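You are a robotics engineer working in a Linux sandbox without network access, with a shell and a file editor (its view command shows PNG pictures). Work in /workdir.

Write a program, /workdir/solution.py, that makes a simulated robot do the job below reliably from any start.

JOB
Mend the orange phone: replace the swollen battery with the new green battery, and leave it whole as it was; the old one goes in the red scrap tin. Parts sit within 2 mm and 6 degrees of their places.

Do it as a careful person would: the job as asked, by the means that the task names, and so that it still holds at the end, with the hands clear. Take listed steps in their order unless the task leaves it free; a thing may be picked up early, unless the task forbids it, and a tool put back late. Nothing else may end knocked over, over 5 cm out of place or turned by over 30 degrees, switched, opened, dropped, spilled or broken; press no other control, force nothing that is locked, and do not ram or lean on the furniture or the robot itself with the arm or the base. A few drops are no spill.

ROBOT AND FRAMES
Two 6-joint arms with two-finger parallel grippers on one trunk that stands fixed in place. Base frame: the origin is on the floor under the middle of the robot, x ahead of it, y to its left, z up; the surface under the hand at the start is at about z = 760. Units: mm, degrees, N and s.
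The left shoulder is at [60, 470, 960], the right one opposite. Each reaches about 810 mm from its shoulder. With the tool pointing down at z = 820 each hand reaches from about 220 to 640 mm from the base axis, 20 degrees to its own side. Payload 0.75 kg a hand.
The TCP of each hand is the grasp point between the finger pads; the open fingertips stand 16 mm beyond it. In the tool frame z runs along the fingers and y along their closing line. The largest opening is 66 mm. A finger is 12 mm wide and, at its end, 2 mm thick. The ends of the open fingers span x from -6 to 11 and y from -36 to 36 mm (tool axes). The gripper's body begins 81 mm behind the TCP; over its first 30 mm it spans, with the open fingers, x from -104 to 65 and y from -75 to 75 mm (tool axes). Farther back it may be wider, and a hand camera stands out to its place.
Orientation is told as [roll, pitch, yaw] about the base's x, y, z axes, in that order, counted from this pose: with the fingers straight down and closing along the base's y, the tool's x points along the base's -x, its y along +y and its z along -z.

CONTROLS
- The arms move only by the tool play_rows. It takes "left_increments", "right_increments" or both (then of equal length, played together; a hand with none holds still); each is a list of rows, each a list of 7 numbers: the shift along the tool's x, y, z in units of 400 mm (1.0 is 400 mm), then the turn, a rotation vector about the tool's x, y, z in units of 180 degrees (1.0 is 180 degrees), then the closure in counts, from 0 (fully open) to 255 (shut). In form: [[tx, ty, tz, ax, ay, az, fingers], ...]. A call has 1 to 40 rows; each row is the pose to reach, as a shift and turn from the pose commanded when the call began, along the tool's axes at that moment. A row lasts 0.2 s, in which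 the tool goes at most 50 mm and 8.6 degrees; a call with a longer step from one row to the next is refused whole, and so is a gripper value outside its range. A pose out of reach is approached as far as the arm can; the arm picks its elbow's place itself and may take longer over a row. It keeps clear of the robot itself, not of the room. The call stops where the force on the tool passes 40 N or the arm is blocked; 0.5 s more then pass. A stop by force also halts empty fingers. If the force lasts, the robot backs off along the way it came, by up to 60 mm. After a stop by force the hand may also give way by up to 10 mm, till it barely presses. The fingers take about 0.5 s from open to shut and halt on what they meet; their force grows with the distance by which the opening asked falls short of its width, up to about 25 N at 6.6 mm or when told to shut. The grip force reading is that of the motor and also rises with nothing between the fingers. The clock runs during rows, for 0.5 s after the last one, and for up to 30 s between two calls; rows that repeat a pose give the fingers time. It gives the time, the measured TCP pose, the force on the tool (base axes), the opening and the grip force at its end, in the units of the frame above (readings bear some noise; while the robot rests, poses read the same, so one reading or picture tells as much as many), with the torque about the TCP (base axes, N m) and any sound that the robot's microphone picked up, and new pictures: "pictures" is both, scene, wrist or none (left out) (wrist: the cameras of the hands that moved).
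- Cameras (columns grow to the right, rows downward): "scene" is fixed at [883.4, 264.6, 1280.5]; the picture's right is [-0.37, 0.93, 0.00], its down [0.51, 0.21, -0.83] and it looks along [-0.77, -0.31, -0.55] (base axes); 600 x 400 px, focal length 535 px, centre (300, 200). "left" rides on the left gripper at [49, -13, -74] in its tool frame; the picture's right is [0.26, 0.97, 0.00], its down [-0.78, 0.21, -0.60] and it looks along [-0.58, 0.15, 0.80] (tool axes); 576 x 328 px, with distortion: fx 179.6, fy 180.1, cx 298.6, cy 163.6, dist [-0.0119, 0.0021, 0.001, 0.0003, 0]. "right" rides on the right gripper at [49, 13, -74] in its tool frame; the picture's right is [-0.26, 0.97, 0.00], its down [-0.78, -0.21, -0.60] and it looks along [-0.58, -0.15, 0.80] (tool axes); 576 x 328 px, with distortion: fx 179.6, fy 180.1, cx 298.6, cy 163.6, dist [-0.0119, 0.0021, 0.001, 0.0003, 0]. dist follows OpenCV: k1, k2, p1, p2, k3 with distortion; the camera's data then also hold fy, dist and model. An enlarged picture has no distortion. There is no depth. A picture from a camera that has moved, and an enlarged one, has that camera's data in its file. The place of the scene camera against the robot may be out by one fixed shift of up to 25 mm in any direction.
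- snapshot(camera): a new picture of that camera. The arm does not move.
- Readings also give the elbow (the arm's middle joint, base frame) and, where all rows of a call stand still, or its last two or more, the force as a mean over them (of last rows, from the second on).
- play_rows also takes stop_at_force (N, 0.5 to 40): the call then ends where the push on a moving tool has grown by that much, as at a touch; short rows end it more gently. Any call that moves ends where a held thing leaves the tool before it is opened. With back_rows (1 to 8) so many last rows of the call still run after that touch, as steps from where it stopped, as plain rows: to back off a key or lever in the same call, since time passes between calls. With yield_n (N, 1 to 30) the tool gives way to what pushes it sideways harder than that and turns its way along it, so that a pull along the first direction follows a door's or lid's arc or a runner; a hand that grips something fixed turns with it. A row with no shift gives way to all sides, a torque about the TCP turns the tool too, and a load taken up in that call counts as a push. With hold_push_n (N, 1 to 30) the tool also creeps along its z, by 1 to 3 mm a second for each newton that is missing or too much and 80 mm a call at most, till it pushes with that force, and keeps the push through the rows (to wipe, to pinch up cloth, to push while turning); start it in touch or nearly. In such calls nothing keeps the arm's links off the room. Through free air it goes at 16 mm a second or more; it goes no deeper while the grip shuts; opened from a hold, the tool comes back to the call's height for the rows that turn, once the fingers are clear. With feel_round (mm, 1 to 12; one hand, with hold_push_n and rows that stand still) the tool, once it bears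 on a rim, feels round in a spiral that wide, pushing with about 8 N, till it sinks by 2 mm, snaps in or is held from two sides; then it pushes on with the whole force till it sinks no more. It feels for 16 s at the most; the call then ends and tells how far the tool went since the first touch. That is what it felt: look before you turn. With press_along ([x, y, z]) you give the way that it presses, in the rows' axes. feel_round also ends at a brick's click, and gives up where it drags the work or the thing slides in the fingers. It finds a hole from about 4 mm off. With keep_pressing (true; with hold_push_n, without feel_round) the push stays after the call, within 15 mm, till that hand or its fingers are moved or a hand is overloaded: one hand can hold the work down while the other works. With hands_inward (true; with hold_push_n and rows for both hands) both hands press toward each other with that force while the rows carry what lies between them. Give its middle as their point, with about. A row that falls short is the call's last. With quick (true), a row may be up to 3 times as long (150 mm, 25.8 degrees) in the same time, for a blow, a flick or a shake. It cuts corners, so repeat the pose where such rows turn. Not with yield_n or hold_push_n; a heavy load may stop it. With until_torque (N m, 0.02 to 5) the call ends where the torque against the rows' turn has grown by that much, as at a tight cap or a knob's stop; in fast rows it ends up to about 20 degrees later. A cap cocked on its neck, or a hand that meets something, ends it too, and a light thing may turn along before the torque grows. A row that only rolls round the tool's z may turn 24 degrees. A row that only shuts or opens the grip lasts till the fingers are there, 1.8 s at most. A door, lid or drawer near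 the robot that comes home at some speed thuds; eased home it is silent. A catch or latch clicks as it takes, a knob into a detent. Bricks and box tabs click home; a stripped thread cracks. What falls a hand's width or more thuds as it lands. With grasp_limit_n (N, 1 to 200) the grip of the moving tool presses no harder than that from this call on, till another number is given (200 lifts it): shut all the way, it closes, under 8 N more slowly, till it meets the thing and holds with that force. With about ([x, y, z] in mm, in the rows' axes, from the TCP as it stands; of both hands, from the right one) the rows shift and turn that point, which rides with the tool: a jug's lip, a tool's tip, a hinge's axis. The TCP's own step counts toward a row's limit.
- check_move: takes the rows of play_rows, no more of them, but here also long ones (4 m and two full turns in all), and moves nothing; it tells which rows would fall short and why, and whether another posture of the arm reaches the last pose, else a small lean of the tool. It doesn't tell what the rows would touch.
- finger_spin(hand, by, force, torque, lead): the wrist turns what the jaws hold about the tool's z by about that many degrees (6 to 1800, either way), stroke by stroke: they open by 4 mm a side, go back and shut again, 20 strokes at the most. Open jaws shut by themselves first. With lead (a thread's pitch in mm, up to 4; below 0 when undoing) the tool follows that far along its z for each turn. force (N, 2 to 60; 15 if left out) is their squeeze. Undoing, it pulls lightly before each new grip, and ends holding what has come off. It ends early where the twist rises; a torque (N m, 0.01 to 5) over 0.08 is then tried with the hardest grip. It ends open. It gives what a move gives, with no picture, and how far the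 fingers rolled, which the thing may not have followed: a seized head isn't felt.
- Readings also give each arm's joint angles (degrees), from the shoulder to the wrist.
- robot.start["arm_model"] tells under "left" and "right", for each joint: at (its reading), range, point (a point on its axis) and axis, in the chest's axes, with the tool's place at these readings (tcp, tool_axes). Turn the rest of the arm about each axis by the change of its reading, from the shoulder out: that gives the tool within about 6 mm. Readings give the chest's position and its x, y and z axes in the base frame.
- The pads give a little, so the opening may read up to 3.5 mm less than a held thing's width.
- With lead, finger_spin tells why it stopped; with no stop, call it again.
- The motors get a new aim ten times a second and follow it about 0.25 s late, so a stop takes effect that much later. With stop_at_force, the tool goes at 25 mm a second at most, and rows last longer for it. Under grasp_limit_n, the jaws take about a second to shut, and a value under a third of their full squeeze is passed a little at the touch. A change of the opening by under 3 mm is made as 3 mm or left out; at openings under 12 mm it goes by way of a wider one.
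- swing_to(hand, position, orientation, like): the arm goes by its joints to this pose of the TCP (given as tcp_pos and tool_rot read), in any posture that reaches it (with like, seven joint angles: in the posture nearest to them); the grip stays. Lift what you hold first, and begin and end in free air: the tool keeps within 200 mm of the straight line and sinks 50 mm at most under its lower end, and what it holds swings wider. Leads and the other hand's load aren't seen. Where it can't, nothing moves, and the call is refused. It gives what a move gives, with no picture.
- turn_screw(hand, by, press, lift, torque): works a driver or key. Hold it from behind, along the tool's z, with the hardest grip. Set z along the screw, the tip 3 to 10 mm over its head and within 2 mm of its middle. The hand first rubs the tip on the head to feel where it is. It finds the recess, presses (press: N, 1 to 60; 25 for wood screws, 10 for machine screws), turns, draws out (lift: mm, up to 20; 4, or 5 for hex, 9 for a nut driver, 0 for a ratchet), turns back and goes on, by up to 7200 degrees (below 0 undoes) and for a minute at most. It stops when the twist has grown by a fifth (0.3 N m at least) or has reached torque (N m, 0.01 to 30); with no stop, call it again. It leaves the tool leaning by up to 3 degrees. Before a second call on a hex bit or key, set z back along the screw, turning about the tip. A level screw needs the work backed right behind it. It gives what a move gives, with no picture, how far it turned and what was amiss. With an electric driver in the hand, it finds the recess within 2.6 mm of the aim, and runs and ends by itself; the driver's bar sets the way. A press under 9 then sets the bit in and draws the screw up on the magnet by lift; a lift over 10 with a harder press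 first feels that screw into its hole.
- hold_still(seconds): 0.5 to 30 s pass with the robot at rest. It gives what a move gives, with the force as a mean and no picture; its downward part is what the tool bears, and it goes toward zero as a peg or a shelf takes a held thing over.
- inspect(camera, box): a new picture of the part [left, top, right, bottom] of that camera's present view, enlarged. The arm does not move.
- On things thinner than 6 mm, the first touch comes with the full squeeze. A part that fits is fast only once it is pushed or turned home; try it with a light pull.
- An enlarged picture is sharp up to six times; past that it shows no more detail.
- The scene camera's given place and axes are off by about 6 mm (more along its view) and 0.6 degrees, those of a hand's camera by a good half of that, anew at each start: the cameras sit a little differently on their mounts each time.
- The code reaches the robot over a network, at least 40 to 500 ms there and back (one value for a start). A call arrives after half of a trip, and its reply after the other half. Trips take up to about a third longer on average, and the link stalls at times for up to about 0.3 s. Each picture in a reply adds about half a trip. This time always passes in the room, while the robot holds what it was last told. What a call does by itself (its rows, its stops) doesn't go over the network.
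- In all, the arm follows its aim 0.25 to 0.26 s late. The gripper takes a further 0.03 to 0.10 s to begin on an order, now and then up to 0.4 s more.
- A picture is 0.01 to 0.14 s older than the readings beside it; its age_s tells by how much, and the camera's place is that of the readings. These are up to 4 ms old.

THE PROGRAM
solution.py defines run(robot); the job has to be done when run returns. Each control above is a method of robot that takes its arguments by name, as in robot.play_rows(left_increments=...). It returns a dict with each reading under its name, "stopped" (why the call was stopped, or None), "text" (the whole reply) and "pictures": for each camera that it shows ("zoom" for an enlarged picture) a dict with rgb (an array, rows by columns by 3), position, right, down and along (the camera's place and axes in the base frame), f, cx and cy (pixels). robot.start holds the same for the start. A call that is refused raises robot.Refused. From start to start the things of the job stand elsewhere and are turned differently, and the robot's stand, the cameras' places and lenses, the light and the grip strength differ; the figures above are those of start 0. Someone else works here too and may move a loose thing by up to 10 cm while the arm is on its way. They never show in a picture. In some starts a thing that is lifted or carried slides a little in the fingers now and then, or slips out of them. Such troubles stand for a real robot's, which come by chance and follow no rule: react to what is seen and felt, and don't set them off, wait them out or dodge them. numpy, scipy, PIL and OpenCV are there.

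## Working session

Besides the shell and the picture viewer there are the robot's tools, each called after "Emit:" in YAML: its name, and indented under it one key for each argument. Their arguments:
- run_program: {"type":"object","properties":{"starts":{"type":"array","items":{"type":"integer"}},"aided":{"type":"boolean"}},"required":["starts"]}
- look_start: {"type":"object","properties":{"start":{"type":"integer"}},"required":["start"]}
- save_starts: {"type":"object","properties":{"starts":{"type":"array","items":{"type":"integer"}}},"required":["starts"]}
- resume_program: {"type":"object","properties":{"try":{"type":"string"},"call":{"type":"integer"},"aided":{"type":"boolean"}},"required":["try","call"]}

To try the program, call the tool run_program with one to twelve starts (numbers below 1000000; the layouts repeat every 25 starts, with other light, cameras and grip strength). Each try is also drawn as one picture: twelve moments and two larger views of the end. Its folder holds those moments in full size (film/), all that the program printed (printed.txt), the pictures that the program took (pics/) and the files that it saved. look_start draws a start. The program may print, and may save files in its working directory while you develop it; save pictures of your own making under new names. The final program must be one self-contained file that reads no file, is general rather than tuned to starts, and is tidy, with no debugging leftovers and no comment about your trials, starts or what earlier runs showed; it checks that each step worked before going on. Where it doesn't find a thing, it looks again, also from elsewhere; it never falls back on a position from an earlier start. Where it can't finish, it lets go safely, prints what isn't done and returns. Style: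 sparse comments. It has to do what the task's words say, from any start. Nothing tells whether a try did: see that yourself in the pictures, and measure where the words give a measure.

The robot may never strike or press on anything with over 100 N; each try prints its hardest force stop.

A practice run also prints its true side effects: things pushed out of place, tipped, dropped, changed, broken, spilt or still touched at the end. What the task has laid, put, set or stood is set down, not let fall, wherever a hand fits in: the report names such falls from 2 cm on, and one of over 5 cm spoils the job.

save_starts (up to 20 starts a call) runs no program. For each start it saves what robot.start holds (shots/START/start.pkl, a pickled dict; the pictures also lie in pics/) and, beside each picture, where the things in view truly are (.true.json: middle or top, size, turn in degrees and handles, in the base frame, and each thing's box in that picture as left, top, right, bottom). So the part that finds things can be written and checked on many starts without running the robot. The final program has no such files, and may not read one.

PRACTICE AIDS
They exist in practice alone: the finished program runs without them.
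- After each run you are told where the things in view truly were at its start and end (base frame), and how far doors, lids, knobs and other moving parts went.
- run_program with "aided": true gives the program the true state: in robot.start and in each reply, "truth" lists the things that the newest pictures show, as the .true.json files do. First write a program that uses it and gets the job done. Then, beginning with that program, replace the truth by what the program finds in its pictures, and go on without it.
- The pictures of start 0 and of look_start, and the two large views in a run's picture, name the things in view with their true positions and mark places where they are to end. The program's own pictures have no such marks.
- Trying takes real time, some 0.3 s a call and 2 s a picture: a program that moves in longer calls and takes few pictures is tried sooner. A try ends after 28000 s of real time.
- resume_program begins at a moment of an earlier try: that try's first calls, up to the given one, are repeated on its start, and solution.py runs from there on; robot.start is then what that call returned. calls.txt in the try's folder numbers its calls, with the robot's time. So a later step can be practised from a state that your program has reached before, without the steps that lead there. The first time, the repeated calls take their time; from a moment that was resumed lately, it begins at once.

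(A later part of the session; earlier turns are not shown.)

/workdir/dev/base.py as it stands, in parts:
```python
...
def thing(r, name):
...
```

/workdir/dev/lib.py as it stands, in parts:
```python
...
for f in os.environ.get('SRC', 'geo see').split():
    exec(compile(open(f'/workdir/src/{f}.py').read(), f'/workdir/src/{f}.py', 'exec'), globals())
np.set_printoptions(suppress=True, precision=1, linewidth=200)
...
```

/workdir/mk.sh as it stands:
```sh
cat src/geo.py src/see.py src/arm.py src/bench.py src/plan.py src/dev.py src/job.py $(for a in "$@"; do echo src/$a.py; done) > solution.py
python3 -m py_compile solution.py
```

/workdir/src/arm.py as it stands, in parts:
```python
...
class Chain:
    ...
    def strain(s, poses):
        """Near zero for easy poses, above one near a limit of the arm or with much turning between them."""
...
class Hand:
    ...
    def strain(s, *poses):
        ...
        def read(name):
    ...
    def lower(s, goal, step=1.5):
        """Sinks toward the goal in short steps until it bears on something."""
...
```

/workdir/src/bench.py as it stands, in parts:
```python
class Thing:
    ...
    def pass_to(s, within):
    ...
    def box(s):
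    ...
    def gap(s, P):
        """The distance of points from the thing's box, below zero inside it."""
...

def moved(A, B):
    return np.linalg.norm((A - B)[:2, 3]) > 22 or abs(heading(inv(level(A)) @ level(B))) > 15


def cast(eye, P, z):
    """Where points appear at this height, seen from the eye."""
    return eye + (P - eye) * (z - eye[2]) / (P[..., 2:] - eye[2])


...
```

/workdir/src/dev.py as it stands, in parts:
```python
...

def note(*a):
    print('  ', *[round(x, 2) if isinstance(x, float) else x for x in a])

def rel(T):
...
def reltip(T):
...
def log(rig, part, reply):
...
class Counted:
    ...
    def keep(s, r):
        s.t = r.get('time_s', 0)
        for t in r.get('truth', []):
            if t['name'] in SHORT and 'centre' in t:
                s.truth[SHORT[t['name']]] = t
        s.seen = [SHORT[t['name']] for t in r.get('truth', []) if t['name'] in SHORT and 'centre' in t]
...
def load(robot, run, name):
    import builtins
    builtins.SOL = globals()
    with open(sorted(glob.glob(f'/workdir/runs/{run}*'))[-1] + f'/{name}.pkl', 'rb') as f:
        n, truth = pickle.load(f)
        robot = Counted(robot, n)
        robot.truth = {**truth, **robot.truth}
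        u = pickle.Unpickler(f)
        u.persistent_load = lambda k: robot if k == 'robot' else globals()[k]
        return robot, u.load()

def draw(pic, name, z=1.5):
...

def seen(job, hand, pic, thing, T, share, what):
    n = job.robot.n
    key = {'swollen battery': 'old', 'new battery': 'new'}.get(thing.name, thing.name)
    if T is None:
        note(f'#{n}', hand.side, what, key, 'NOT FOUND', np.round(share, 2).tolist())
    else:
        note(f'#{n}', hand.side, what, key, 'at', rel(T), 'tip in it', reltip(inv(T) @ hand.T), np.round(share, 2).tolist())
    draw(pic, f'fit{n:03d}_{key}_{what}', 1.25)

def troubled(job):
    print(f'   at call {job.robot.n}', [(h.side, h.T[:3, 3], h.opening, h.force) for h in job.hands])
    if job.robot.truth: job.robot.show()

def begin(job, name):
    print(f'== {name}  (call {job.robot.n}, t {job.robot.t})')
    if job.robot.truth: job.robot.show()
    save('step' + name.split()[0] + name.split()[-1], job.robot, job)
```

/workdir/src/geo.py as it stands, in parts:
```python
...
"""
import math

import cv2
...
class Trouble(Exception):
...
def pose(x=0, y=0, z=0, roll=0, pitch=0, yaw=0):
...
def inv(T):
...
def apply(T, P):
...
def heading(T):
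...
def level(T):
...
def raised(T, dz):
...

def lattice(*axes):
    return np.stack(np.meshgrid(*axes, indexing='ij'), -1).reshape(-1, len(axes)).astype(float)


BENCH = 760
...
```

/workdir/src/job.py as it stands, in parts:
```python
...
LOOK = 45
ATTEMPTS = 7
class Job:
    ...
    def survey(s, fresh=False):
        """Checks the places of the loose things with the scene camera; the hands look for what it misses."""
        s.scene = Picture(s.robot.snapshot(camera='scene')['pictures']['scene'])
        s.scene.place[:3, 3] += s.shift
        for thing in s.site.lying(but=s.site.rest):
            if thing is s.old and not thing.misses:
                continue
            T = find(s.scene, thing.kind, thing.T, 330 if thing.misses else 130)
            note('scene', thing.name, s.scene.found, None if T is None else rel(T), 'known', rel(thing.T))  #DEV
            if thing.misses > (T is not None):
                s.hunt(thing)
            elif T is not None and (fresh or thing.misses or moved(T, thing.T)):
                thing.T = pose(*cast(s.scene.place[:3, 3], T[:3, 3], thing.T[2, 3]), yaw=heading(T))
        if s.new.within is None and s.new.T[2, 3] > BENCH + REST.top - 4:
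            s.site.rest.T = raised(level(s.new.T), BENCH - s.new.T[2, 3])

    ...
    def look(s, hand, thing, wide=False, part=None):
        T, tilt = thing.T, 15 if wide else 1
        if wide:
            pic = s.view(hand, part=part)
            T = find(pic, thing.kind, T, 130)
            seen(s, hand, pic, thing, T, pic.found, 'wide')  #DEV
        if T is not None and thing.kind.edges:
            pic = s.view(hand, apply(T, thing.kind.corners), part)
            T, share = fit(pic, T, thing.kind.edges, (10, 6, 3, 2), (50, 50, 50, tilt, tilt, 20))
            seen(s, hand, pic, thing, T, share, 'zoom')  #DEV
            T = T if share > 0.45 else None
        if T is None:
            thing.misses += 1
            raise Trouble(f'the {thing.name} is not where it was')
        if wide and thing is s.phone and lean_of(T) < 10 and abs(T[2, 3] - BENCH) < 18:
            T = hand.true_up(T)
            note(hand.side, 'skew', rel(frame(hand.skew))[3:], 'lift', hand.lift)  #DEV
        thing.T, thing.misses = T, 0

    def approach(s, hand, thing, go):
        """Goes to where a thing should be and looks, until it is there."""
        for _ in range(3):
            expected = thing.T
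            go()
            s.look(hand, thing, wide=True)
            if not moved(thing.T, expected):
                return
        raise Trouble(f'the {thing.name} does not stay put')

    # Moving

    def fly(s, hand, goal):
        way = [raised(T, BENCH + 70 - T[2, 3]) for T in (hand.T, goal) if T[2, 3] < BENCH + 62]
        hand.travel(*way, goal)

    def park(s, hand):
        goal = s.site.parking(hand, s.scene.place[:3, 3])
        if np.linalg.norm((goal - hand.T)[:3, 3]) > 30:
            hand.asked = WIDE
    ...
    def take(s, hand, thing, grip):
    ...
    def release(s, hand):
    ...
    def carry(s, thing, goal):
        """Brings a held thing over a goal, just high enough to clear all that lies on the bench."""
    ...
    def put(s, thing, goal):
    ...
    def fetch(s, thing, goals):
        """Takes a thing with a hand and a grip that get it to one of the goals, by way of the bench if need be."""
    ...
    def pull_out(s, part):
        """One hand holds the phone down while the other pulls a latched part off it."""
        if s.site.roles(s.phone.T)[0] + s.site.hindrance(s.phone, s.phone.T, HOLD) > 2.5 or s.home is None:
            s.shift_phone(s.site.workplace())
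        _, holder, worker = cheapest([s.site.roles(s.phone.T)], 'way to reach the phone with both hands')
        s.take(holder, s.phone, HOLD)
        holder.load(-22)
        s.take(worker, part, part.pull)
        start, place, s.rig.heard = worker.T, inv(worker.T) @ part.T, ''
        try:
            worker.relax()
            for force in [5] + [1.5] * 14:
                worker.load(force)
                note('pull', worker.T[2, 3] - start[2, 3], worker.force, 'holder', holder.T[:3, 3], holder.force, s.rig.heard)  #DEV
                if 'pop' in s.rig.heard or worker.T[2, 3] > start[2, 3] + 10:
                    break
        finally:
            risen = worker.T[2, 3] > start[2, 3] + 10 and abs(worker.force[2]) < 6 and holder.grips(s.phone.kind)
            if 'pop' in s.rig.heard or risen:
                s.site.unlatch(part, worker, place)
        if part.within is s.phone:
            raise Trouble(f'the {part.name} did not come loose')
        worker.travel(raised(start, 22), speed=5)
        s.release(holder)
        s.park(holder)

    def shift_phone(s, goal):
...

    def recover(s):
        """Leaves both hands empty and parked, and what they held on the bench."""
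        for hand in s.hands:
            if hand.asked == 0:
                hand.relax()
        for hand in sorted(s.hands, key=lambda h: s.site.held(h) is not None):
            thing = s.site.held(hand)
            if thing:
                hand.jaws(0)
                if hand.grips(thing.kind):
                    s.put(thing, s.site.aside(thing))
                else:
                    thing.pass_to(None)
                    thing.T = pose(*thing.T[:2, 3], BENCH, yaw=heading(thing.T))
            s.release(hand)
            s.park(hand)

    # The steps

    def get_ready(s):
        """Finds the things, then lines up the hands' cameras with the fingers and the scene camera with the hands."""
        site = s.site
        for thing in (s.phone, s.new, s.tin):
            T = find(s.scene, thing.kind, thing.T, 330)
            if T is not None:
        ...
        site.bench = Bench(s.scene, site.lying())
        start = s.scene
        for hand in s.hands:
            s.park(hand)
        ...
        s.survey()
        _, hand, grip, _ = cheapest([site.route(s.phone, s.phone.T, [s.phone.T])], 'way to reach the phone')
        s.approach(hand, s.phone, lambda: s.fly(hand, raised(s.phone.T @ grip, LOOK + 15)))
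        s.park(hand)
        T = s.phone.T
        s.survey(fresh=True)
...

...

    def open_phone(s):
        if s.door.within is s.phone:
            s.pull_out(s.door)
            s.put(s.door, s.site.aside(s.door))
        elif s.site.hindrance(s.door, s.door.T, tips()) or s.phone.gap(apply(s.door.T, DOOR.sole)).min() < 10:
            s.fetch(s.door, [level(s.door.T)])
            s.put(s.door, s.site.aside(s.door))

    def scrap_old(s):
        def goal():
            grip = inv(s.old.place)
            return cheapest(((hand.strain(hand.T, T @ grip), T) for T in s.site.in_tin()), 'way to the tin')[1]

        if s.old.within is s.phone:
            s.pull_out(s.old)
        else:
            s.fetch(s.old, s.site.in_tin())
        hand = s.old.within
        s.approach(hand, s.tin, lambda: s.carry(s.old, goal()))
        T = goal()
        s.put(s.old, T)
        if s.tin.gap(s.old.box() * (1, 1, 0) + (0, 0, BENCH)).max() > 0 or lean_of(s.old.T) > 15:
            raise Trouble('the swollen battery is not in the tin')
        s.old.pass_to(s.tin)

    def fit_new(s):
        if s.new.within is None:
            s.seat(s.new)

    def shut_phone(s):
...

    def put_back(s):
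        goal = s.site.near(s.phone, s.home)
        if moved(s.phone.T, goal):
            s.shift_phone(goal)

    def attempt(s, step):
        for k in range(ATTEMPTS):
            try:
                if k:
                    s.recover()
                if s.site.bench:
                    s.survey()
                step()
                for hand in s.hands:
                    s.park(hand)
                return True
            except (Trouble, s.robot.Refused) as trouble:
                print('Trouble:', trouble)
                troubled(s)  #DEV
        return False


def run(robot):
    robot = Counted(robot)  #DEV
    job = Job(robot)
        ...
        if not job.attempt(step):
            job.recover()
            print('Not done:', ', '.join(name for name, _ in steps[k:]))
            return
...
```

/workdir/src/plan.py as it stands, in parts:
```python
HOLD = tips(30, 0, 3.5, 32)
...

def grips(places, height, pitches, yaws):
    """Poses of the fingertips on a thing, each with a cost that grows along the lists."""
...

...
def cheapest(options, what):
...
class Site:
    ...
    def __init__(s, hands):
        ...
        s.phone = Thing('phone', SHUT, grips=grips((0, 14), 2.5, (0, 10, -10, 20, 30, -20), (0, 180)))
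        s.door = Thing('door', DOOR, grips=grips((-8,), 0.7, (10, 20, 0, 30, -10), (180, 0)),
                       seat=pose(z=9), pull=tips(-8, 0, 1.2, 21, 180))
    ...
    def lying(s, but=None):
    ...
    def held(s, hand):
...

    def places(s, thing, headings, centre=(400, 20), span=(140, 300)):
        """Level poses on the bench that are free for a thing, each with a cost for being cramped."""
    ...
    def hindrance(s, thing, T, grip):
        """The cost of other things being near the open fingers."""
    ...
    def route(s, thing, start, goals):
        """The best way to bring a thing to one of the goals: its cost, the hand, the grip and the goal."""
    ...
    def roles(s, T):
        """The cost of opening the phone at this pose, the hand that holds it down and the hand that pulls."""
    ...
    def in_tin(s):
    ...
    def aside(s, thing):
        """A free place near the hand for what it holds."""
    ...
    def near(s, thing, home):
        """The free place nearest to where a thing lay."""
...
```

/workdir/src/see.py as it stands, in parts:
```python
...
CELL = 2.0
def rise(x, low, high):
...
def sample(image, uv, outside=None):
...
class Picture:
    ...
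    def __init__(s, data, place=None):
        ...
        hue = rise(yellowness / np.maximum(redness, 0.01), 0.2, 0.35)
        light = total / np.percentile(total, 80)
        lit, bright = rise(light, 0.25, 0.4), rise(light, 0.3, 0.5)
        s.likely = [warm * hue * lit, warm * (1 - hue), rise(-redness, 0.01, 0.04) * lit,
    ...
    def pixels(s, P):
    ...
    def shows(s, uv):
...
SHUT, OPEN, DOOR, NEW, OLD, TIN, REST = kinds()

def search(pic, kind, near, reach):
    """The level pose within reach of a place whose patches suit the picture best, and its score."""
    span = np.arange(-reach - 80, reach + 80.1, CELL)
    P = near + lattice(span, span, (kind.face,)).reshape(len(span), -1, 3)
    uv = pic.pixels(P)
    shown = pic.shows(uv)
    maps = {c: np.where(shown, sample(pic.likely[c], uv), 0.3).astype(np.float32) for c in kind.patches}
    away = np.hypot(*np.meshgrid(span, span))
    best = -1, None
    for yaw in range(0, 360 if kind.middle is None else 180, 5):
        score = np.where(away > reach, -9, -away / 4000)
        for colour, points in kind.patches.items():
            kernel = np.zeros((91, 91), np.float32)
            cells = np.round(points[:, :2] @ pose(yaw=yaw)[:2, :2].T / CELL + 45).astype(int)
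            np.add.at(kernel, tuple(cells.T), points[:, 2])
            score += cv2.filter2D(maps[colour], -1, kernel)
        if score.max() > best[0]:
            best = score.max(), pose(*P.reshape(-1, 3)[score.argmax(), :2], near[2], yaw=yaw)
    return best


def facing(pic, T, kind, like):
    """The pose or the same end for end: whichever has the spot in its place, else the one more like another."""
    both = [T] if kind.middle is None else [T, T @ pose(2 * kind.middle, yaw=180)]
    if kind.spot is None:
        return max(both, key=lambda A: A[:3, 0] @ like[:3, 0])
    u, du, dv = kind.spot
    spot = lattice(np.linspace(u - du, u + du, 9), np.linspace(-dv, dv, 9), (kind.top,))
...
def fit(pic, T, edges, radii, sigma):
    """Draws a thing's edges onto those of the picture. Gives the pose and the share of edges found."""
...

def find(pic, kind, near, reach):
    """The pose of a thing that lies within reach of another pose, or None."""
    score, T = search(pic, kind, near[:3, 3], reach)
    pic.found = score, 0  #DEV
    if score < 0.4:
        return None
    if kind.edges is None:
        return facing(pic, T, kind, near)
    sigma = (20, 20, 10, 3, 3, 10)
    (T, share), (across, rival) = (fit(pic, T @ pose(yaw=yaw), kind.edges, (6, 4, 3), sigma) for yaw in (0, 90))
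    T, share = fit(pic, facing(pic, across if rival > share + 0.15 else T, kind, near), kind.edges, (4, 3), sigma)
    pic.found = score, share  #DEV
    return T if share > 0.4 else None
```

View /workdir/pics/m.png

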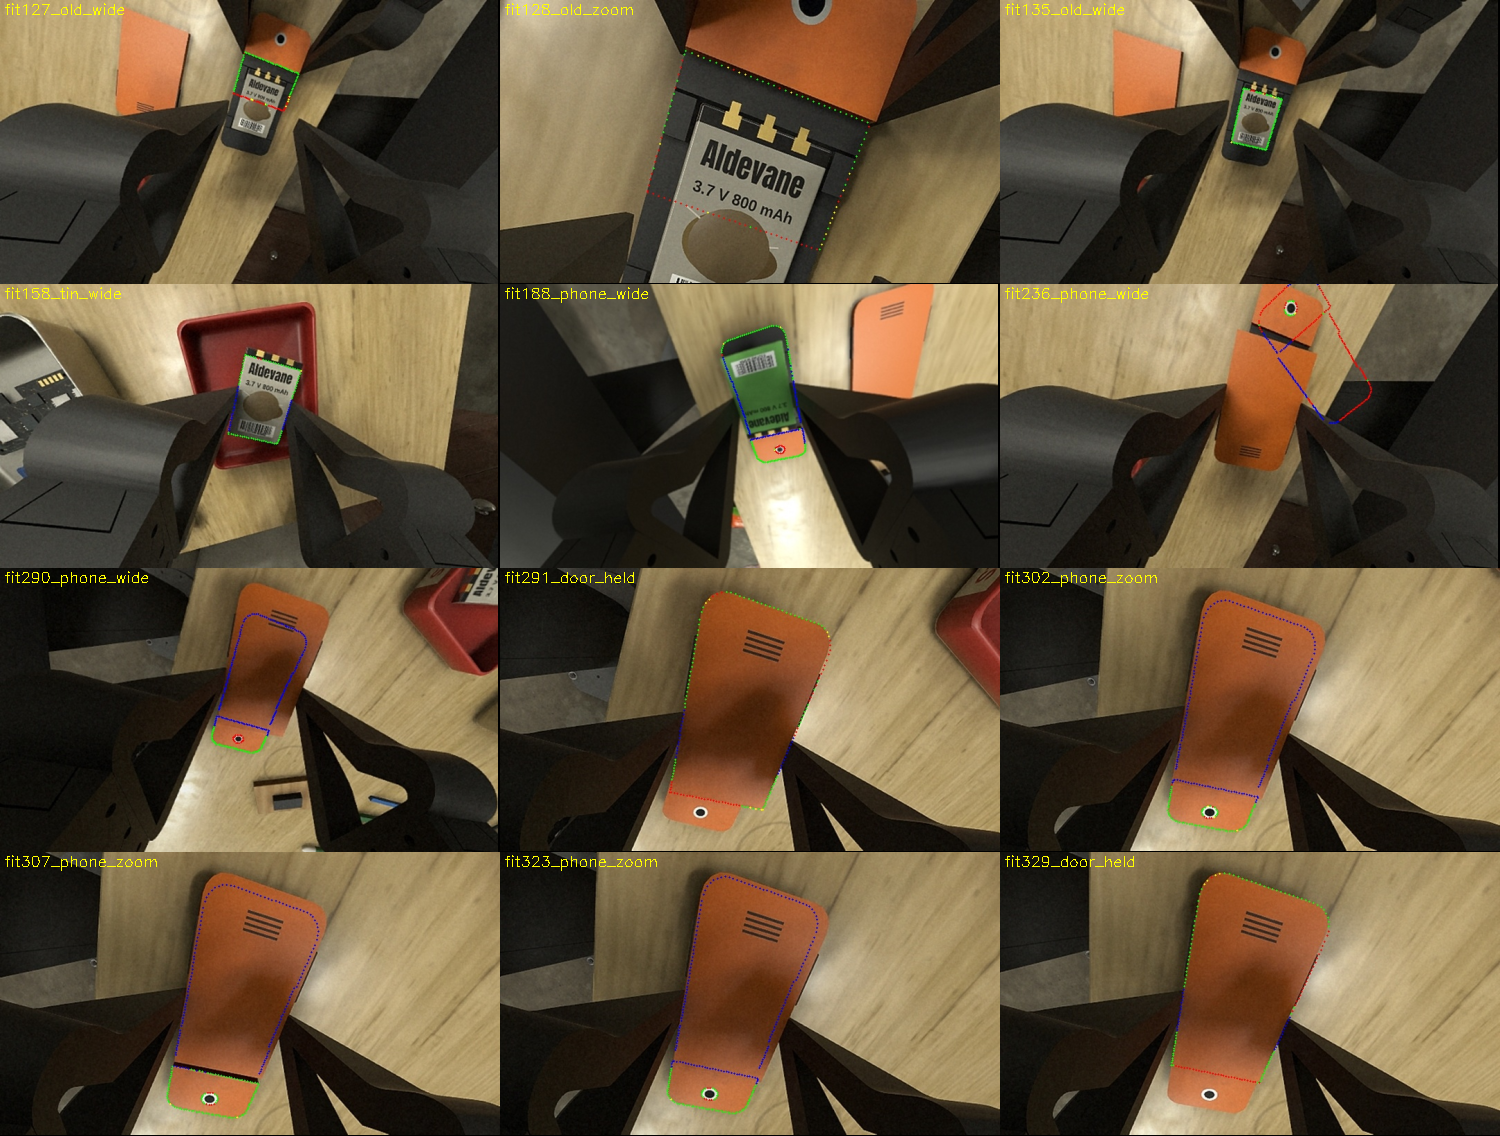

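```bash
cd /workdir && cat > dev/sub.py <<'E'
def sub(path, old, new, count=1):
    path='/workdir/src/'+path+'.py'
    s=open(path).read()
    assert old in s, (path, old)
    open(path,'w').write(s.replace(old,new,count))
def between(path, a, b, new):
    path='/workdir/src/'+path+'.py'
    s=open(path).read()
    i=s.index(a); j=s.index(b,i+1) if b else len(s)
    open(path,'w').write(s[:i]+new+s[j:])
E
python3 - <<'E'
exec(open('/workdir/dev/sub.py').read())
between('bench','def moved(','def cast(','')
sub('geo','def lattice(','''def moved(A, B, by=22, turn=15):
    return np.linalg.norm((A - B)[:2, 3]) > by or abs((heading(A) - heading(B) + 180) % 360 - 180) > turn


def lattice(''')
between('see','def search(','def facing(','''def search(pic, kind, near, reach):
    """Level poses whose patches suit the picture, with their scores: the best by another pose, then the best in reach."""
    span = np.arange(-reach - 80, reach + 80.1, CELL)
    P = near[:3, 3] + lattice(span, span, (kind.face,)).reshape(len(span), -1, 3)
    uv = pic.pixels(P)
    shown = pic.shows(uv)
    maps = {c: np.where(shown, sample(pic.likely[c], uv), 0.3).astype(np.float32) for c in kind.patches}
    away = np.hypot(*np.meshgrid(span, span))
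    close, far = [], []
    for turn in range(-180, 180, 5) if kind.middle is None else range(-90, 90, 5):
        yaw = heading(near) + turn
        score = np.where(away > reach, -9, -away / 4000)
        for colour, points in kind.patches.items():
            kernel = np.zeros((91, 91), np.float32)
            cells = np.round(points[:, :2] @ pose(yaw=yaw)[:2, :2].T / CELL + 45).astype(int)
            np.add.at(kernel, tuple(cells.T), points[:, 2])
            score += cv2.filter2D(maps[colour], -1, kernel)
        for found, part in [(far, score)] + [(close, np.where(away < 16, score, -9))] * (abs(turn) <= 10):
            found.append((part.max(), pose(*P.reshape(-1, 3)[part.argmax(), :2], near[2, 3], yaw=yaw)))
    best = [max(close, key=lambda f: f[0])]
    for score, T in sorted(far, key=lambda f: -f[0]):
        if len(best) < 5 and all(score > other or moved(T, kept, 15, 25) for other, kept in best):
            best.append((score, T))
    return best


''')
between('see','def find(',None,'''def find(pic, kind, near, reach):
    """The pose of a thing that lies within reach of another pose, or None."""
    found = []
    for score, T in search(pic, kind, near, reach):
        share = 0.8
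        if score > 0.25 and kind.edges:
            sigma = (20, 20, 10, 3, 3, 10)
            T = facing(pic, fit(pic, T, kind.edges, (6, 4, 3), sigma)[0], kind, near)
            T, share = fit(pic, T, kind.edges, (4, 3), sigma)
        if score > 0.25 and share > 0.4 and score + share > 1.1:
            found.append((score + share + 0.1 * (not moved(T, near)), T, score, share))
    pic.found = np.round([f[2:] for f in sorted(found, key=lambda f: -f[0])], 2).tolist()  #DEV
    if found and kind.edges: fit(pic, max(found, key=lambda f: f[0])[1], kind.edges, (3,), sigma)  #DEV
    return max(found, key=lambda f: f[0])[1] if found else None
''')
sub('see',"        light = total / np.percentile(total, 80)\n        lit, bright = rise(light, 0.25, 0.4), rise(light, 0.3, 0.5)",
 "        light = total / total[total > total.mean()].mean()\n        lit, bright = rise(light, 0.25, 0.4), rise(light, 0.35, 0.65)")
sub('plan',"def grips(places, height, pitches, yaws):","def grips(places, height, pitches, yaws, reverse=0.3):")
sub('plan',"0.3 * k","reverse * k")
sub('plan',"(10, 20, 0, 30, -10), (180, 0))","(10, 20, 0, 30, -10), (180, 0), 2)")
sub('plan',"    def places(s,","""    def clear(s, thing):
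        sole = apply(level(thing.T), thing.kind.sole) * (1, 1, 0) + (0, 0, BENCH)
        return all(other.gap(sole).min() > 8 for other in s.lying(but=thing))

    def scrapped(s):
        return s.tin.gap(s.old.box() * (1, 1, 0) + (0, 0, BENCH)).max() < 3 and s.old.T[2, 3] < BENCH + 15

    def places(s,""")
sub('job',"""        holder.load(-22)
        s.take(worker, part, part.pull)
        start, place, s.rig.heard = worker.T, inv(worker.T) @ part.T, ''
""","""        for _ in range(6):
            if holder.force[2] < 17:
                holder.load((holder.force[2] - 21) * 0.6)
        s.rig.heard = ''
        s.take(worker, part, part.pull)
        start, place = worker.T, inv(worker.T) @ part.T
""")
sub('job',"for force in [5] + [1.5] * 14:","for force in [4] + [1.5] * 15:")
sub('job',"""        if s.site.roles(s.phone.T)[0] + s.site.hindrance(s.phone, s.phone.T, HOLD) > 2.5 or s.home is None:
""","""        if s.site.roles(s.phone.T)[0] + s.site.hindrance(s.phone, s.phone.T, HOLD) > 2.5 or not s.site.clear(s.phone):
""")
between('job',"    def recover(s):","        for hand in s.hands:\n            if hand.asked",'''    def empty_hands(s):
''')
sub('job',"    # The steps\n",'''    def recover(s):
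        """Leaves both hands empty and parked, and what they held on the bench."""
        for _ in range(4):
            try:
                return s.empty_hands()
            except (Trouble, s.robot.Refused) as trouble:
                print('Trouble:', trouble)
                troubled(s)  #DEV
        for hand in s.hands:
            with contextlib.suppress(Trouble, s.robot.Refused):
                if s.site.held(hand):
                    hand.lower(raised(hand.T, -60), 3)
                s.release(hand)

    # The steps
''')
sub('geo',"import math\n","import contextlib\nimport math\n")
sub('job',"""        _, hand, grip, _ = cheapest([site.route(s.phone, s.phone.T, [s.phone.T])], 'way to reach the phone')
        s.approach(hand, s.phone, lambda: s.fly(hand, raised(s.phone.T @ grip, LOOK + 15)))
        s.park(hand)
""","""        s.park(s.visit(s.phone))
""")
sub('job',"        start = s.scene\n","")
sub('job',"    # Moving\n",'''    def visit(s, thing):
        _, hand, grip, _ = cheapest([s.site.route(thing, thing.T, [thing.T])], f'way to reach the {thing.name}')
        s.approach(hand, thing, lambda: s.fly(hand, raised(level(thing.T) @ grip, LOOK + 15)))
        return hand

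    # Moving
''')
between('job',"    def open_phone(s):","    def fit_new(",'''    def open_phone(s):
        if s.door.within is s.phone:
            s.pull_out(s.door)
        elif s.site.clear(s.door):
            return
        else:
            s.fetch(s.door, [s.door.T])
        s.put(s.door, s.site.aside(s.door))

    def scrap_old(s):
        def goal():
            grip = inv(s.old.place)
            return cheapest(((hand.strain(hand.T, T @ grip), T) for T in s.site.in_tin()), 'way to the tin')[1]

        if s.old.within is s.phone:
            s.pull_out(s.old)
        else:
            s.park(s.visit(s.old))
            if s.site.scrapped():
                return s.old.pass_to(s.tin)
            s.fetch(s.old, s.site.in_tin())
        hand = s.old.within
        s.approach(hand, s.tin, lambda: s.carry(s.old, goal()))
        s.put(s.old, goal())
        if not s.site.scrapped():
            raise Trouble('the swollen battery is not in the tin')
        s.old.pass_to(s.tin)

''')
between('job',"    def put_back(s):","def run(",'''    def put_back(s):
        goal = s.site.near(s.phone, s.home) if s.home is not None else s.phone.T
        if moved(s.phone.T, goal):
            s.shift_phone(goal)

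    def attempt(s, step):
        for _ in range(ATTEMPTS):
            try:
                if s.site.bench:
                    s.survey()
                step()
                for hand in s.hands:
                    s.park(hand)
                return True
            except (Trouble, s.robot.Refused) as trouble:
                print('Trouble:', trouble)
                troubled(s)  #DEV
                s.recover()
        return False


''')
sub('job',"            job.recover()\n","")
sub('job',"""        T, tilt = thing.T, 15 if wide else 1
""","""        T, tilt = thing.T, 15 if wide else 1
""")
sub('job',"seen(s, hand, pic, thing, T, pic.found, 'wide')","seen(s, hand, pic, thing, T, pic.found, 'wide')")
sub('job',"""            note('scene', thing.name, s.scene.found, None if T is None else rel(T), 'known', rel(thing.T))  #DEV
""","""            seen(s, None, s.scene, thing, T, s.scene.found, 'scene')  #DEV
""")
between('dev','def seen(','def troubled(','''def seen(job, hand, pic, thing, T, share, what):
    n = job.robot.n
    key = {'swollen battery': 'old', 'new battery': 'new'}.get(thing.name, thing.name)
    side = hand.side if hand else ''
    share = np.round(share, 2).tolist()
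    if T is None:
        note(f'#{n}', side, what, key, 'NOT FOUND', share)
    elif hand:
        note(f'#{n}', side, what, key, 'at', rel(T), 'tip', reltip(inv(T) @ hand.T), share)
    elif moved(T, thing.T):
        note(f'#{n}', what, key, 'MOVED to', rel(T), 'from', rel(thing.T), share)
    if hand:
        draw(pic, f'fit{n:03d}_{key}_{what}', 1)
    kind = next(k for k in 'SHUT OPEN DOOR NEW OLD TIN REST'.split() if globals()[k] is thing.kind)
    with open('looks.pkl', 'ab') as f:
        pickle.dump(dict(n=n, side=side, what=what, kind=kind, place=pic.place, hidden=cv2.imencode('.png', pic.hidden.astype(np.uint8))[1],
                         expected=thing.T, T=T, share=share, truth={k: dict(v) for k, v in job.robot.truth.items()}, hand=hand and hand.T), f)

''')
sub('dev',"s.t = r.get('time_s', 0)","s.t = r.get('time_s', getattr(s, 't', 0))")
sub('dev',"[round(x, 2) if isinstance(x, float) else x for x in a]","[round(float(x), 2) if isinstance(x, float) else ' '.join(str(x).split()) for x in a]")
E
sed -i 's/out+=f. | {n} sc {pic.found\[0\]:.2f} sh {pic.found\[1\]:.2f} e/out+=f'"'"' | {n} {pic.found} e/; s/^print(\[x\[0\] for x in r if .LOST. in x\[0\]\])/print("\\n".join(x[0] for x in r))/' /tmp/r.py; python3 /tmp/r.py | cut -c1-250 | head -45; sh mk.sh
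```

```text
 0 | phone [[0.89, 0.82]] e   -2  -27   -3 y    0 | new [[1.03, 0.98]] e    3  -25    0 y    2 | tin [[0.89, 0.8], [0.82, 0.8], [0.63, 0.8], [0.62, 0.8]] e   -3  -25    0 y   92 1.7s
 1 | phone [[0.94, 0.73]] e   11   -5   -5 y    1 | new [[1.05, 0.7], [0.81, 0.5]] e   15   -1   -1 y    1 | tin [[0.83, 0.8], [0.57, 0.8], [0.55, 0.8], [0.55, 0.8]] e   10   -7    0 y  -87 1.6s
 2 | phone [[0.89, 0.96]] e    5    8    3 y    0 | new [[1.1, 0.66], [0.8, 0.54]] e    4    7    1 y   -0 | tin [[0.88, 0.8], [0.57, 0.8], [0.53, 0.8], [0.52, 0.8]] e   -3    4    0 y   91 1.6s
 3 | phone [[0.85, 0.97]] e  -15  -18   -6 y   -0 | new [[1.05, 0.82]] e  -11  -15   -4 y    1 | tin [[0.94, 0.8], [0.6, 0.8], [0.58, 0.8], [0.58, 0.8]] e  -11  -12    0 y  -91 1.5s
 4 | phone [[0.9, 0.92]] e    1   -8    5 y   -0 | new [[1.08, 0.98]] e    2   -8    4 y    0 | tin [[0.91, 0.8], [0.75, 0.8], [0.62, 0.8], [0.55, 0.8]] e   -2   -3    0 y   90 1.5s
 5 | phone [[0.95, 0.95]] e    6   -7   -8 y    0 | new [[1.14, 0.89]] e   10   -7   -4 y   -1 | tin [[0.93, 0.8], [0.59, 0.8], [0.59, 0.8], [0.59, 0.8]] e    9   -5    0 y  -92 1.5s
 6 | phone [[0.9, 0.91]] e   -1  -22   -3 y   -0 | new [[1.07, 0.73]] e    2  -19   -2 y   -0 | tin [[0.9, 0.8], [0.57, 0.8], [0.57, 0.8], [0.57, 0.8]] e   -5  -21    0 y   89 1.7s
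 7 | phone [[0.87, 0.86]] e    5  -20   -1 y    1 | new [[1.06, 0.91], [0.79, 0.62], [0.77, 0.44], [0.75, 0.4]] e   13  -26   -2 y    0 | tin [[0.9, 0.8], [0.73, 0.8], [0.6, 0.8], [0.59, 0.8]] e   15  -17    0 y  -91 1.6s
 8 | phone [[0.91, 0.96]] e    2   -5   -1 y   -1 | new [[1.03, 0.91], [0.77, 0.49]] e    3   -5   -1 y   -0 | tin [[0.92, 0.8], [0.9, 0.8], [0.6, 0.8], [0.56, 0.8]] e    1   -2    0 y   89 1.6s
 9 | phone [[0.91, 0.88]] e   -7  -14    2 y    1 | new [[1.1, 0.89], [0.79, 0.5], [0.83, 0.42]] e   -5  -18   -2 y    2 | tin [[0.91, 0.8], [0.6, 0.8], [0.56, 0.8], [0.55, 0.8]] e    0  -11    0 y  -90 1.6s
10 | phone [[0.93, 1.0]] e   -5   -0    8 y   -0 | new [[1.1, 0.96]] e   -7   -4   -1 y    1 | tin [[0.93, 0.8], [0.69, 0.8], [0.59, 0.8], [0.54, 0.8]] e  -11    3    0 y  -89 1.6s
11 | phone [[0.87, 1.0]] e    2   11   -1 y   -0 | new [[1.09, 0.83], [0.78, 0.57]] e    7   10   -4 y   -1 | tin [[0.93, 0.8], [0.61, 0.8], [0.6, 0.8], [0.57, 0.8]] e    3   15    0 y   91 1.7s
12 | phone [[0.93, 0.97], [0.68, 0.97]] e   -8    9   -4 y   -1 | new [[1.09, 0.8]] e   -5    8   -3 y    3 | tin [[0.9, 0.8], [0.56, 0.8], [0.56, 0.8], [0.52, 0.8]] e  -10    8    0 y   91 1.5s
13 | phone [[0.95, 0.96], [0.88, 0.96]] e   -9   -4   -6 y   -0 | new [[1.08, 0.98]] e   -5   -4    0 y   -0 | tin [[0.87, 0.8], [0.58, 0.8], [0.57, 0.8], [0.57, 0.8]] e   -8   -2    0 y  -91 1.5s
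14 | phone [[0.83, 0.91], [0.77, 0.91]] e    4    4    6 y    0 | new [[1.08, 0.99]] e    4    0    6 y   -0 | tin [[0.88, 0.8], [0.67, 0.8], [0.62, 0.8], [0.54, 0.8]] e    1   14    0 y   91 1.5s
15 | phone [[0.91, 0.75]] e   -5   -6   -2 y   -1 | new [[1.1, 0.62], [0.87, 0.58]] e   -7   -4   -1 y    1 | tin [[0.8, 0.8], [0.79, 0.8], [0.55, 0.8], [0.54, 0.8]] e   -2  -11    0 y  -91 1.5s
16 | phone [[0.88, 0.87]] e  -15    8   -3 y   -0 | new [[1.09, 0.87]] e  -13    6   -2 y   -2 | tin [[0.91, 0.8], [0.58, 0.8], [0.57, 0.8], [0.55, 0.8]] e  -17   10    0 y   89 1.5s
17 | phone [[0.92, 0.9]] e  -25    2    0 y   -1 | new [[1.07, 0.79]] e  -21   -1   -3 y    3 | tin [[0.91, 0.8], [0.62, 0.8], [0.61, 0.8], [0.59, 0.8]] e  -25    3    0 y  -92 1.5s
18 | phone [[0.77, 0.95]] e  -14   20    3 y    0 | new [[1.05, 0.95]] e  -16   21   -2 y   -1 | tin [[0.74, 0.8], [0.59, 0.8], [0.49, 0.8], [0.49, 0.8]] e  -18   36    0 y   87 1.5s
19 | phone [[0.96, 0.93], [0.75, 0.94]] e   -6  -17   -1 y    0 | new [[1.14, 0.97]] e   -5  -20   -5 y    1 | tin [[0.94, 0.8], [0.72, 0.8], [0.59, 0.8], [0.55, 0.8]] e   -8  -14    0 y  -89 1.5s
20 | phone [[0.94, 0.96]] e  -14    5    1 y   -0 | new [[1.12, 0.87]] e  -15    4   -3 y   -1 | tin [[0.94, 0.8], [0.59, 0.8], [0.58, 0.8], [0.58, 0.8]] e  -15    6    0 y   89 1.5s
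21 | phone [[0.93, 0.91]] e   18   -9   -6 y    0 | new [[1.13, 0.82], [0.74, 0.54], [0.83, 0.41], [0.82, 0.41]] e   18   -8   -3 y   -2 | tin [[0.9, 0.8], [0.87, 0.8], [0.58, 0.8], [0.57, 0.8]] e   21   -7    0 y  -91 1.5s
22 | phone [[0.87, 0.97]] e    6  -14    3 y    0 | new [[1.09, 0.93], [0.76, 0.54]] e    5  -15   -3 y   -0 | tin [[0.92, 0.8], [0.58, 0.8], [0.57, 0.8], [0.57, 0.8]] e    2  -12    0 y  -91 1.5s
23 | phone [[0.86, 0.94]] e   -2    5    1 y    0 | new [[1.01, 0.77], [0.81, 0.52]] e    0   -0   -1 y   -4 | tin [[0.82, 0.8], [0.76, 0.8], [0.62, 0.8], [0.52, 0.8]] e   -6    4    0 y   91 1.5s
24 | phone [[0.81, 0.88]] e   21  -23   -2 y    2 | new [[1.03, 0.91], [0.75, 0.6], [0.79, 0.53], [0.73, 0.58]] e   27  -17   -1 y    2 | tin [[0.84, 0.8], [0.59, 0.8], [0.58, 0.8], [0.56, 0.8]] e   23  -21    0 y   90 1.5s
25 | phone [[0.89, 0.93], [0.6, 0.59]] e  -31   -6   -4 y   -0 | new [[1.06, 0.95]] e  -28   -6   -2 y    0 | tin [[0.84, 0.8], [0.78, 0.8], [0.64, 0.8], [0.62, 0.8]] e  -29   -3    0 y   92 1.5s
26 | phone [[0.96, 0.96], [0.85, 0.96]] e   -3   15    0 y   -1 | new [[1.11, 0.89]] e   -4   14   -3 y   -0 | tin [[0.91, 0.8], [0.58, 0.8], [0.58, 0.8], [0.57, 0.8]] e   -6   17    0 y  -92 1.5s
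27 | phone [[0.89, 0.97]] e   -9    8    6 y    0 | new [[1.11, 0.9], [0.78, 0.56]] e  -12    5   -2 y    1 | tin [[0.89, 0.8], [0.56, 0.8], [0.55, 0.8], [0.53, 0.8]] e  -13   12    0 y   91 1.5s
28 | phone [[0.89, 0.96]] e    9   -8   -3 y    1 | new [[1.13, 0.88], [0.77, 0.48]] e   11   -7   -3 y    0 | tin [[0.93, 0.8], [0.58, 0.8], [0.58, 0.8], [0.57, 0.8]] e   11   -6    0 y  -91 1.5s
29 | phone [[0.96, 0.96], [0.8, 0.96]] e   -2    9  -12 y    0 | new [[1.11, 0.79]] e    5   14   -2 y   -0 | tin [[0.8, 0.8], [0.76, 0.8], [0.59, 0.8], [0.56, 0.8]] e    2   11    0 y   90 1.5s
30 | phone [[0.93, 0.84]] e  -26  -11   -8 y    0 | new [[1.08, 0.65], [0.81, 0.43]] e  -22   -4   -1 y    1 | tin [[0.95, 0.8], [0.61, 0.8], [0.58, 0.8], [0.58, 0.8]] e  -23   -5    0 y  -92 1.6s
31 | phone [[0.91, 0.67]] e   13  -12   -2 y   -1 | new [[1.14, 0.67]] e   12  -10   -1 y    1 | tin [[0.89, 0.8], [0.57, 0.8], [0.57, 0.8], [0.57, 0.8]] e   13  -17    0 y   89 1.6s
32 | phone [[0.75, 0.95]] e   -7   26    0 y   -0 | new [[1.08, 0.91]] e   -5   26   -4 y    0 | tin [[0.72, 0.8], [0.65, 0.8], [0.59, 0.8], [0.55, 0.8]] e   -7   39    0 y  -91 1.5s
33 | phone [[0.86, 0.97]] e    2   -8   -1 y   -0 | new [[1.07, 0.98]] e    4   -9   -1 y   -0 | tin [[0.93, 0.8], [0.91, 0.8], [0.6, 0.8], [0.56, 0.8]] e    1   -5    0 y   89 1.5s
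34 | phone [[0.93, 0.96]] e   -9    1   -2 y    0 | new [[1.09, 0.9], [0.77, 0.53]] e   -7    2   -2 y    1 | tin [[0.89, 0.8], [0.62, 0.8], [0.56, 0.8], [0.56, 0.8]] e  -10    3    0 y  -90 1.5s
35 | phone [[0.95, 0.95]] e   14  -39   -3 y    0 | new [[0.94, 0.66], [0.84, 0.66], [0.86, 0.5], [0.83, 0.4]] e   15  -38    2 y    1 | tin [[0.91, 0.8], [0.71, 0.8], [0.57, 0.8], [0.55, 0.8]] e   15  -35    0 y  -89 1.5s
36 | phone [[0.88, 0.94]] e   13  -12   -3 y    0 | new [[1.07, 0.85], [0.75, 0.56], [0.76, 0.44]] e   16  -14   -1 y    3 | tin [[0.93, 0.8], [0.57, 0.8], [0.57, 0.8], [0.56, 0.8]] e   13  -11    0 y   91 1.5s
37 | phone [[0.86, 0.95], [0.63, 0.95]] e  -14  -12    2 y    1 | new [[1.07, 0.93]] e  -15  -13   -3 y    0 | tin [[0.77, 0.8], [0.58, 0.8], [0.57, 0.8], [0.55, 0.8]] e  -26   -6    0 y   91 1.5s
38 | phone [[0.91, 0.94], [0.81, 0.95]] e   -8   20    5 y    0 | new [[1.06, 0.96]] e  -13   14   -4 y    0 | tin [[0.9, 0.8], [0.58, 0.8], [0.55, 0.8], [0.53, 0.8]] e  -16   22    0 y  -91 1.5s
39 | phone [[0.93, 0.87], [0.89, 0.88]] e   18   -5    8 y   -0 | new [[0.91, 0.86], [0.9, 0.46], [0.91, 0.44], [0.84, 0.46]] e   20  -21    1 y   -1 | tin [[0.92, 0.8], [0.73, 0.8], [0.58, 0.8], [0.56, 0.8]] e   23  -12    0 y   91 1.6s
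40 | phone [[0.9, 0.94]] e   33  -17   -2 y    1 | new [[1.09, 0.81], [0.8, 0.52]] e   31  -19    0 y    0 | tin [[0.89, 0.8], [0.85, 0.8], [0.55, 0.8], [0.55, 0.8]] e   38  -13    0 y  -91 1.5s
41 | phone [[0.93, 0.97]] e   25  -13    6 y    1 | new [[1.07, 0.96]] e   19  -15    0 y    1 | tin [[0.92, 0.8], [0.57, 0.8], [0.56, 0.8], [0.54, 0.8]] e   15  -12    0 y   89 1.6s
42 | phone [[0.93, 0.95]] e  -27    5   -9 y   -0 | new [[1.1, 0.94]] e  -20    7   -4 y    1 | tin [[0.91, 0.8], [0.66, 0.8], [0.59, 0.8], [0.56, 0.8]] e  -25    9    0 y  -87 1.6s
43 | phone [[0.93, 0.9]] e   -8  -19   -4 y   -0 | new [[1.06, 0.7]] e   -6  -19   -2 y   -0 | tin [[0.9, 0.8], [0.58, 0.8], [0.56, 0.8], [0.56, 0.8]] e  -10  -18    0 y   92 1.5s
44 | phone [[0.93, 0.91], [0.67, 0.92]] e   -3   10    4 y    0 | new [[1.09, 0.99]] e   -2   10    4 y    0 | tin [[0.93, 0.8], [0.7, 0.8], [0.58, 0.8], [0.55, 0.8]] e   -8   14    0 y  -89 1.5s
```

```bash
cd /workdir && python3 - <<'E'
exec(open('/workdir/dev/sub.py').read())
sub('see',"score + share + 0.1 * (not moved(T, near))","score + share")
sub('dev',"def note(*a):\n    print('  ', ","""import builtins
def print(*a, quiet=False):
    with open('log.txt', 'a') as f:
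        builtins.print(*a, file=f)
    if not quiet and str(a[0]).startswith(('Trouble', 'Done', 'Not done')):
        builtins.print(*a)

def note(*a):
    print('  ', """)
sub('dev',"    import builtins\n    builtins.SOL","    builtins.SOL")
E
sh mk.sh; cat > dev/brief.sh <<'E'
# usage: brief.sh RUNGLOB : the telling lines of each log
for d in /workdir/runs/$1*; do echo "#### $(basename $d)"; egrep -h "$2" $d/log.txt | sed 's/  */ /g' | cut -c1-${3:-170}; done
E
```

```text
(no output)
```

Emit:
run_program:
  starts: [1,2,3,5]
  aided: true

```text
start 1: the program ran to its end; ended at 448 s after 300 calls; force stops 0; side effects: none; picture: runs/036_start1/film.png
truly, at the start (base frame, mm): orange phone middle [401.0, 51.0, 767.0], turned -93.0 degrees; new green battery middle [378.0, -91.0, 779.0], turned -107.0 degrees; orange battery door middle [386.0, 52.0, 772.0], turned -93.0 degrees; red scrap tin top [416.0, 177.0, 764.0], turned 42.0 degrees; battery rest middle [378.0, -91.0, 768.0], turned -107.0 degrees; red scrap tin middle [416.0, 177.0, 771.0], turned 42.0 degrees
truly, at the end (base frame, mm): orange phone middle [401.0, 49.0, 767.0], turned -93.0 degrees; orange battery door middle [386.0, 50.0, 772.0], turned -93.0 degrees; swollen battery middle [414.0, 178.0, 767.0], turned 100.0 degrees; red scrap tin top [416.0, 177.0, 764.0], turned 42.0 degrees; red scrap tin middle [416.0, 177.0, 771.0], turned 42.0 degrees; battery rest middle [378.0, -91.0, 768.0], turned -107.0 degrees; cleaning brush middle [670.0, -195.0, 768.0], turned 0.0 degrees; cross-head screwdriver middle [662.0, -130.0, 765.0], turned -2.0 degrees; black test lead plug middle [645.0, -474.0, 797.0], turned -90.0 degrees; star screwdriver middle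 [662.0, -102.0, 765.0], turned 1.0 degrees; flat screwdriver middle [662.0, -74.0, 765.0], turned 4.0 degrees
truly, parts that move: multimeter dial turns from 0 (shut) to 100 (open) degrees: 0 at the start, 0 to 0 on the way, 0 at the end; kitchen scale tare button slides from 0 (shut) to 2 (open) mm: -0 at the start, -0 to -0 on the way, -0 at the end
Done.

start 2: the program ran to its end; ended at 415 s after 277 calls; force stops 0; side effects: none; picture: runs/036_start2/film.png
truly, at the start (base frame, mm): orange phone middle [379.0, 154.0, 767.0], turned -57.0 degrees; new green battery middle [327.0, 46.0, 779.0], turned -109.0 degrees; orange battery door middle [367.0, 146.0, 772.0], turned -57.0 degrees; red scrap tin top [391.0, 320.0, 764.0], turned -116.0 degrees; battery rest middle [327.0, 46.0, 768.0], turned -109.0 degrees; star screwdriver middle [612.0, -2.0, 765.0], turned 1.0 degrees; flat screwdriver middle [612.0, 26.0, 765.0], turned 4.0 degrees; cross-head screwdriver middle [612.0, -30.0, 765.0], turned -2.0 degrees; red scrap tin middle [391.0, 320.0, 771.0], turned -116.0 degrees; plastic pry tool middle [610.0, 65.0, 762.0], turned 2.0 degrees; cleaning brush middle [620.0, -95.0, 768.0], turned 0.0 degrees; small steel dish middle [650.0, -175.0, 774.0], turned -90.0 degrees; scrap circuit board middle [613.0, 255.0, 765.0], turned -87.0 degrees; loudspeaker middle [720.0, -130.0, 762.0], turned -90.0 degrees; scrap tray middle [610.0, 310.0, 775.0], turned -87.0 degrees
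truly, at the end (base frame, mm): orange phone middle [380.0, 152.0, 767.0], turned -57.0 degrees; orange battery door middle [368.0, 144.0, 772.0], turned -57.0 degrees; swollen battery middle [391.0, 322.0, 767.0], turned 95.0 degrees; red scrap tin top [391.0, 320.0, 764.0], turned -116.0 degrees; red scrap tin middle [391.0, 320.0, 771.0], turned -116.0 degrees; battery rest middle [327.0, 46.0, 768.0], turned -109.0 degrees; red test lead plug middle [595.0, -406.0, 797.0], turned -90.0 degrees; scrap tray middle [610.0, 310.0, 775.0], turned -87.0 degrees; scrap circuit board middle [610.0, 311.0, 765.0], turned -87.0 degrees; scrap circuit board middle [613.0, 255.0, 765.0], turned -87.0 degrees; scrap circuit board middle [607.0, 367.0, 765.0], turned -87.0 degrees; multimeter dial middle [648.0, -390.0, 794.0], turned to 0.0 degrees (shut 0.0, open 100.0); cleaning brush middle [620.0, -95.0, 768.0], turned 0.0 degrees; black test lead middle [660.0, -282.0, 765.0]; small steel dish middle [650.0, -175.0, 774.0], turned -90.0 degrees; multimeter middle [650.0, -390.0, 775.0], turned -90.0 degrees
truly, parts that move: multimeter dial turns from 0 (shut) to 100 (open) degrees: 0 at the start, 0 to 0 on the way, 0 at the end
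Done.

start 3: the program ran to its end; ended at 354 s after 289 calls; force stops 0; side effects: none; picture: runs/036_start3/film.png
truly, at the start (base frame, mm): orange phone middle [378.0, -152.0, 767.0], turned -83.0 degrees; new green battery middle [411.0, -50.0, 779.0], turned -75.0 degrees; orange battery door middle [363.0, -154.0, 772.0], turned -83.0 degrees; red scrap tin top [451.0, 126.0, 764.0], turned -44.0 degrees; red scrap tin middle [451.0, 126.0, 771.0], turned -44.0 degrees; battery rest middle [411.0, -50.0, 768.0], turned -75.0 degrees; flat screwdriver middle [662.0, -74.0, 765.0], turned 4.0 degrees; plastic pry tool middle [660.0, -35.0, 762.0], turned 2.0 degrees; scrap circuit board middle [663.0, 155.0, 765.0], turned -87.0 degrees; star screwdriver middle [662.0, -102.0, 765.0], turned 1.0 degrees; cross-head screwdriver middle [662.0, -130.0, 765.0], turned -2.0 degrees; scrap tray middle [660.0, 210.0, 775.0], turned -87.0 degrees; scrap circuit board middle [660.0, 211.0, 765.0], turned -87.0 degrees; scrap circuit board middle [657.0, 267.0, 765.0], turned -87.0 degrees; cleaning brush middle [670.0, -195.0, 768.0], turned 0.0 degrees
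truly, at the end (base frame, mm): orange phone middle [380.0, -151.0, 767.0], turned -83.0 degrees; new green battery middle [370.0, -152.0, 769.0], turned -83.0 degrees; orange battery door middle [365.0, -153.0, 772.0], turned -82.0 degrees; swollen battery middle [451.0, 127.0, 767.0], turned 137.0 degrees; red scrap tin top [451.0, 126.0, 764.0], turned -44.0 degrees; red scrap tin middle [451.0, 126.0, 771.0], turned -44.0 degrees; battery rest middle [411.0, -50.0, 768.0], turned -75.0 degrees; scrap tray middle [660.0, 210.0, 775.0], turned -87.0 degrees; cleaning brush middle [670.0, -195.0, 768.0], turned 0.0 degrees; cross-head screwdriver middle [662.0, -130.0, 765.0], turned -2.0 degrees; black test lead plug middle [645.0, -474.0, 797.0], turned -90.0 degrees; star screwdriver middle [662.0, -102.0, 765.0], turned 1.0 degrees; flat screwdriver middle [662.0, -74.0, 765.0], turned 4.0 degrees; red test lead plug middle [645.0, -506.0, 797.0], turned -90.0 degrees; small steel dish middle [700.0, -275.0, 774.0], turned -90.0 degrees
truly, parts that move: multimeter dial turns from 0 (shut) to 100 (open) degrees: 0 at the start, 0 to 0 on the way, 0 at the end
Done.

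start 5: the program ran to its end; ended at 355 s after 305 calls; force stops 0; side effects: none; picture: runs/036_start5/film.png
truly, at the start (base frame, mm): orange phone middle [435.0, 28.0, 767.0], turned -78.0 degrees; new green battery middle [402.0, -73.0, 779.0], turned -110.0 degrees; orange battery door middle [420.0, 25.0, 772.0], turned -78.0 degrees; red scrap tin top [409.0, 131.0, 764.0], turned 7.0 degrees; red scrap tin middle [409.0, 131.0, 771.0], turned 7.0 degrees; battery rest middle [402.0, -73.0, 768.0], turned -110.0 degrees; scrap circuit board middle [613.0, 155.0, 765.0], turned -87.0 degrees; scrap tray middle [610.0, 210.0, 775.0], turned -87.0 degrees; scrap circuit board middle [610.0, 211.0, 765.0], turned -87.0 degrees; scrap circuit board middle [607.0, 267.0, 765.0], turned -87.0 degrees; flat screwdriver middle [612.0, -74.0, 765.0], turned 4.0 degrees; star screwdriver middle [612.0, -102.0, 765.0], turned 1.0 degrees; cross-head screwdriver middle [612.0, -130.0, 765.0], turned -2.0 degrees; plastic pry tool middle [610.0, -35.0, 762.0], turned 2.0 degrees
truly, at the end (base frame, mm): orange phone middle [433.0, 27.0, 767.0], turned -77.0 degrees; orange battery door middle [418.0, 24.0, 772.0], turned -78.0 degrees; swollen battery middle [412.0, 133.0, 767.0], turned 98.0 degrees; red scrap tin top [409.0, 131.0, 764.0], turned 7.0 degrees; red scrap tin middle [409.0, 131.0, 771.0], turned 7.0 degrees; battery rest middle [402.0, -73.0, 768.0], turned -110.0 degrees; scrap tray middle [610.0, 210.0, 775.0], turned -87.0 degrees; scrap circuit board middle [607.0, 267.0, 765.0], turned -87.0 degrees; scrap circuit board middle [610.0, 211.0, 765.0], turned -87.0 degrees; scrap circuit board middle [613.0, 155.0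, 765.0], turned -87.0 degrees; cleaning brush middle [620.0, -195.0, 768.0], turned 0.0 degrees; black test lead plug middle [595.0, -474.0, 797.0], turned -90.0 degrees; small steel dish middle [650.0, -275.0, 774.0], turned -90.0 degrees; flat screwdriver middle [612.0, -74.0, 765.0], turned 4.0 degrees; red test lead plug middle [595.0, -506.0, 797.0], turned -90.0 degrees; black test lead middle [660.0, -382.0, 765.0]
truly, parts that move: kitchen scale tare button slides from 0 (shut) to 2 (open) mm: -0 at the start, -0 to -0 on the way, -0 at the end
Trouble: stopped in row 6 (left hand): the held thing left the tool; the commanded pose is now the measured one
Done.
```

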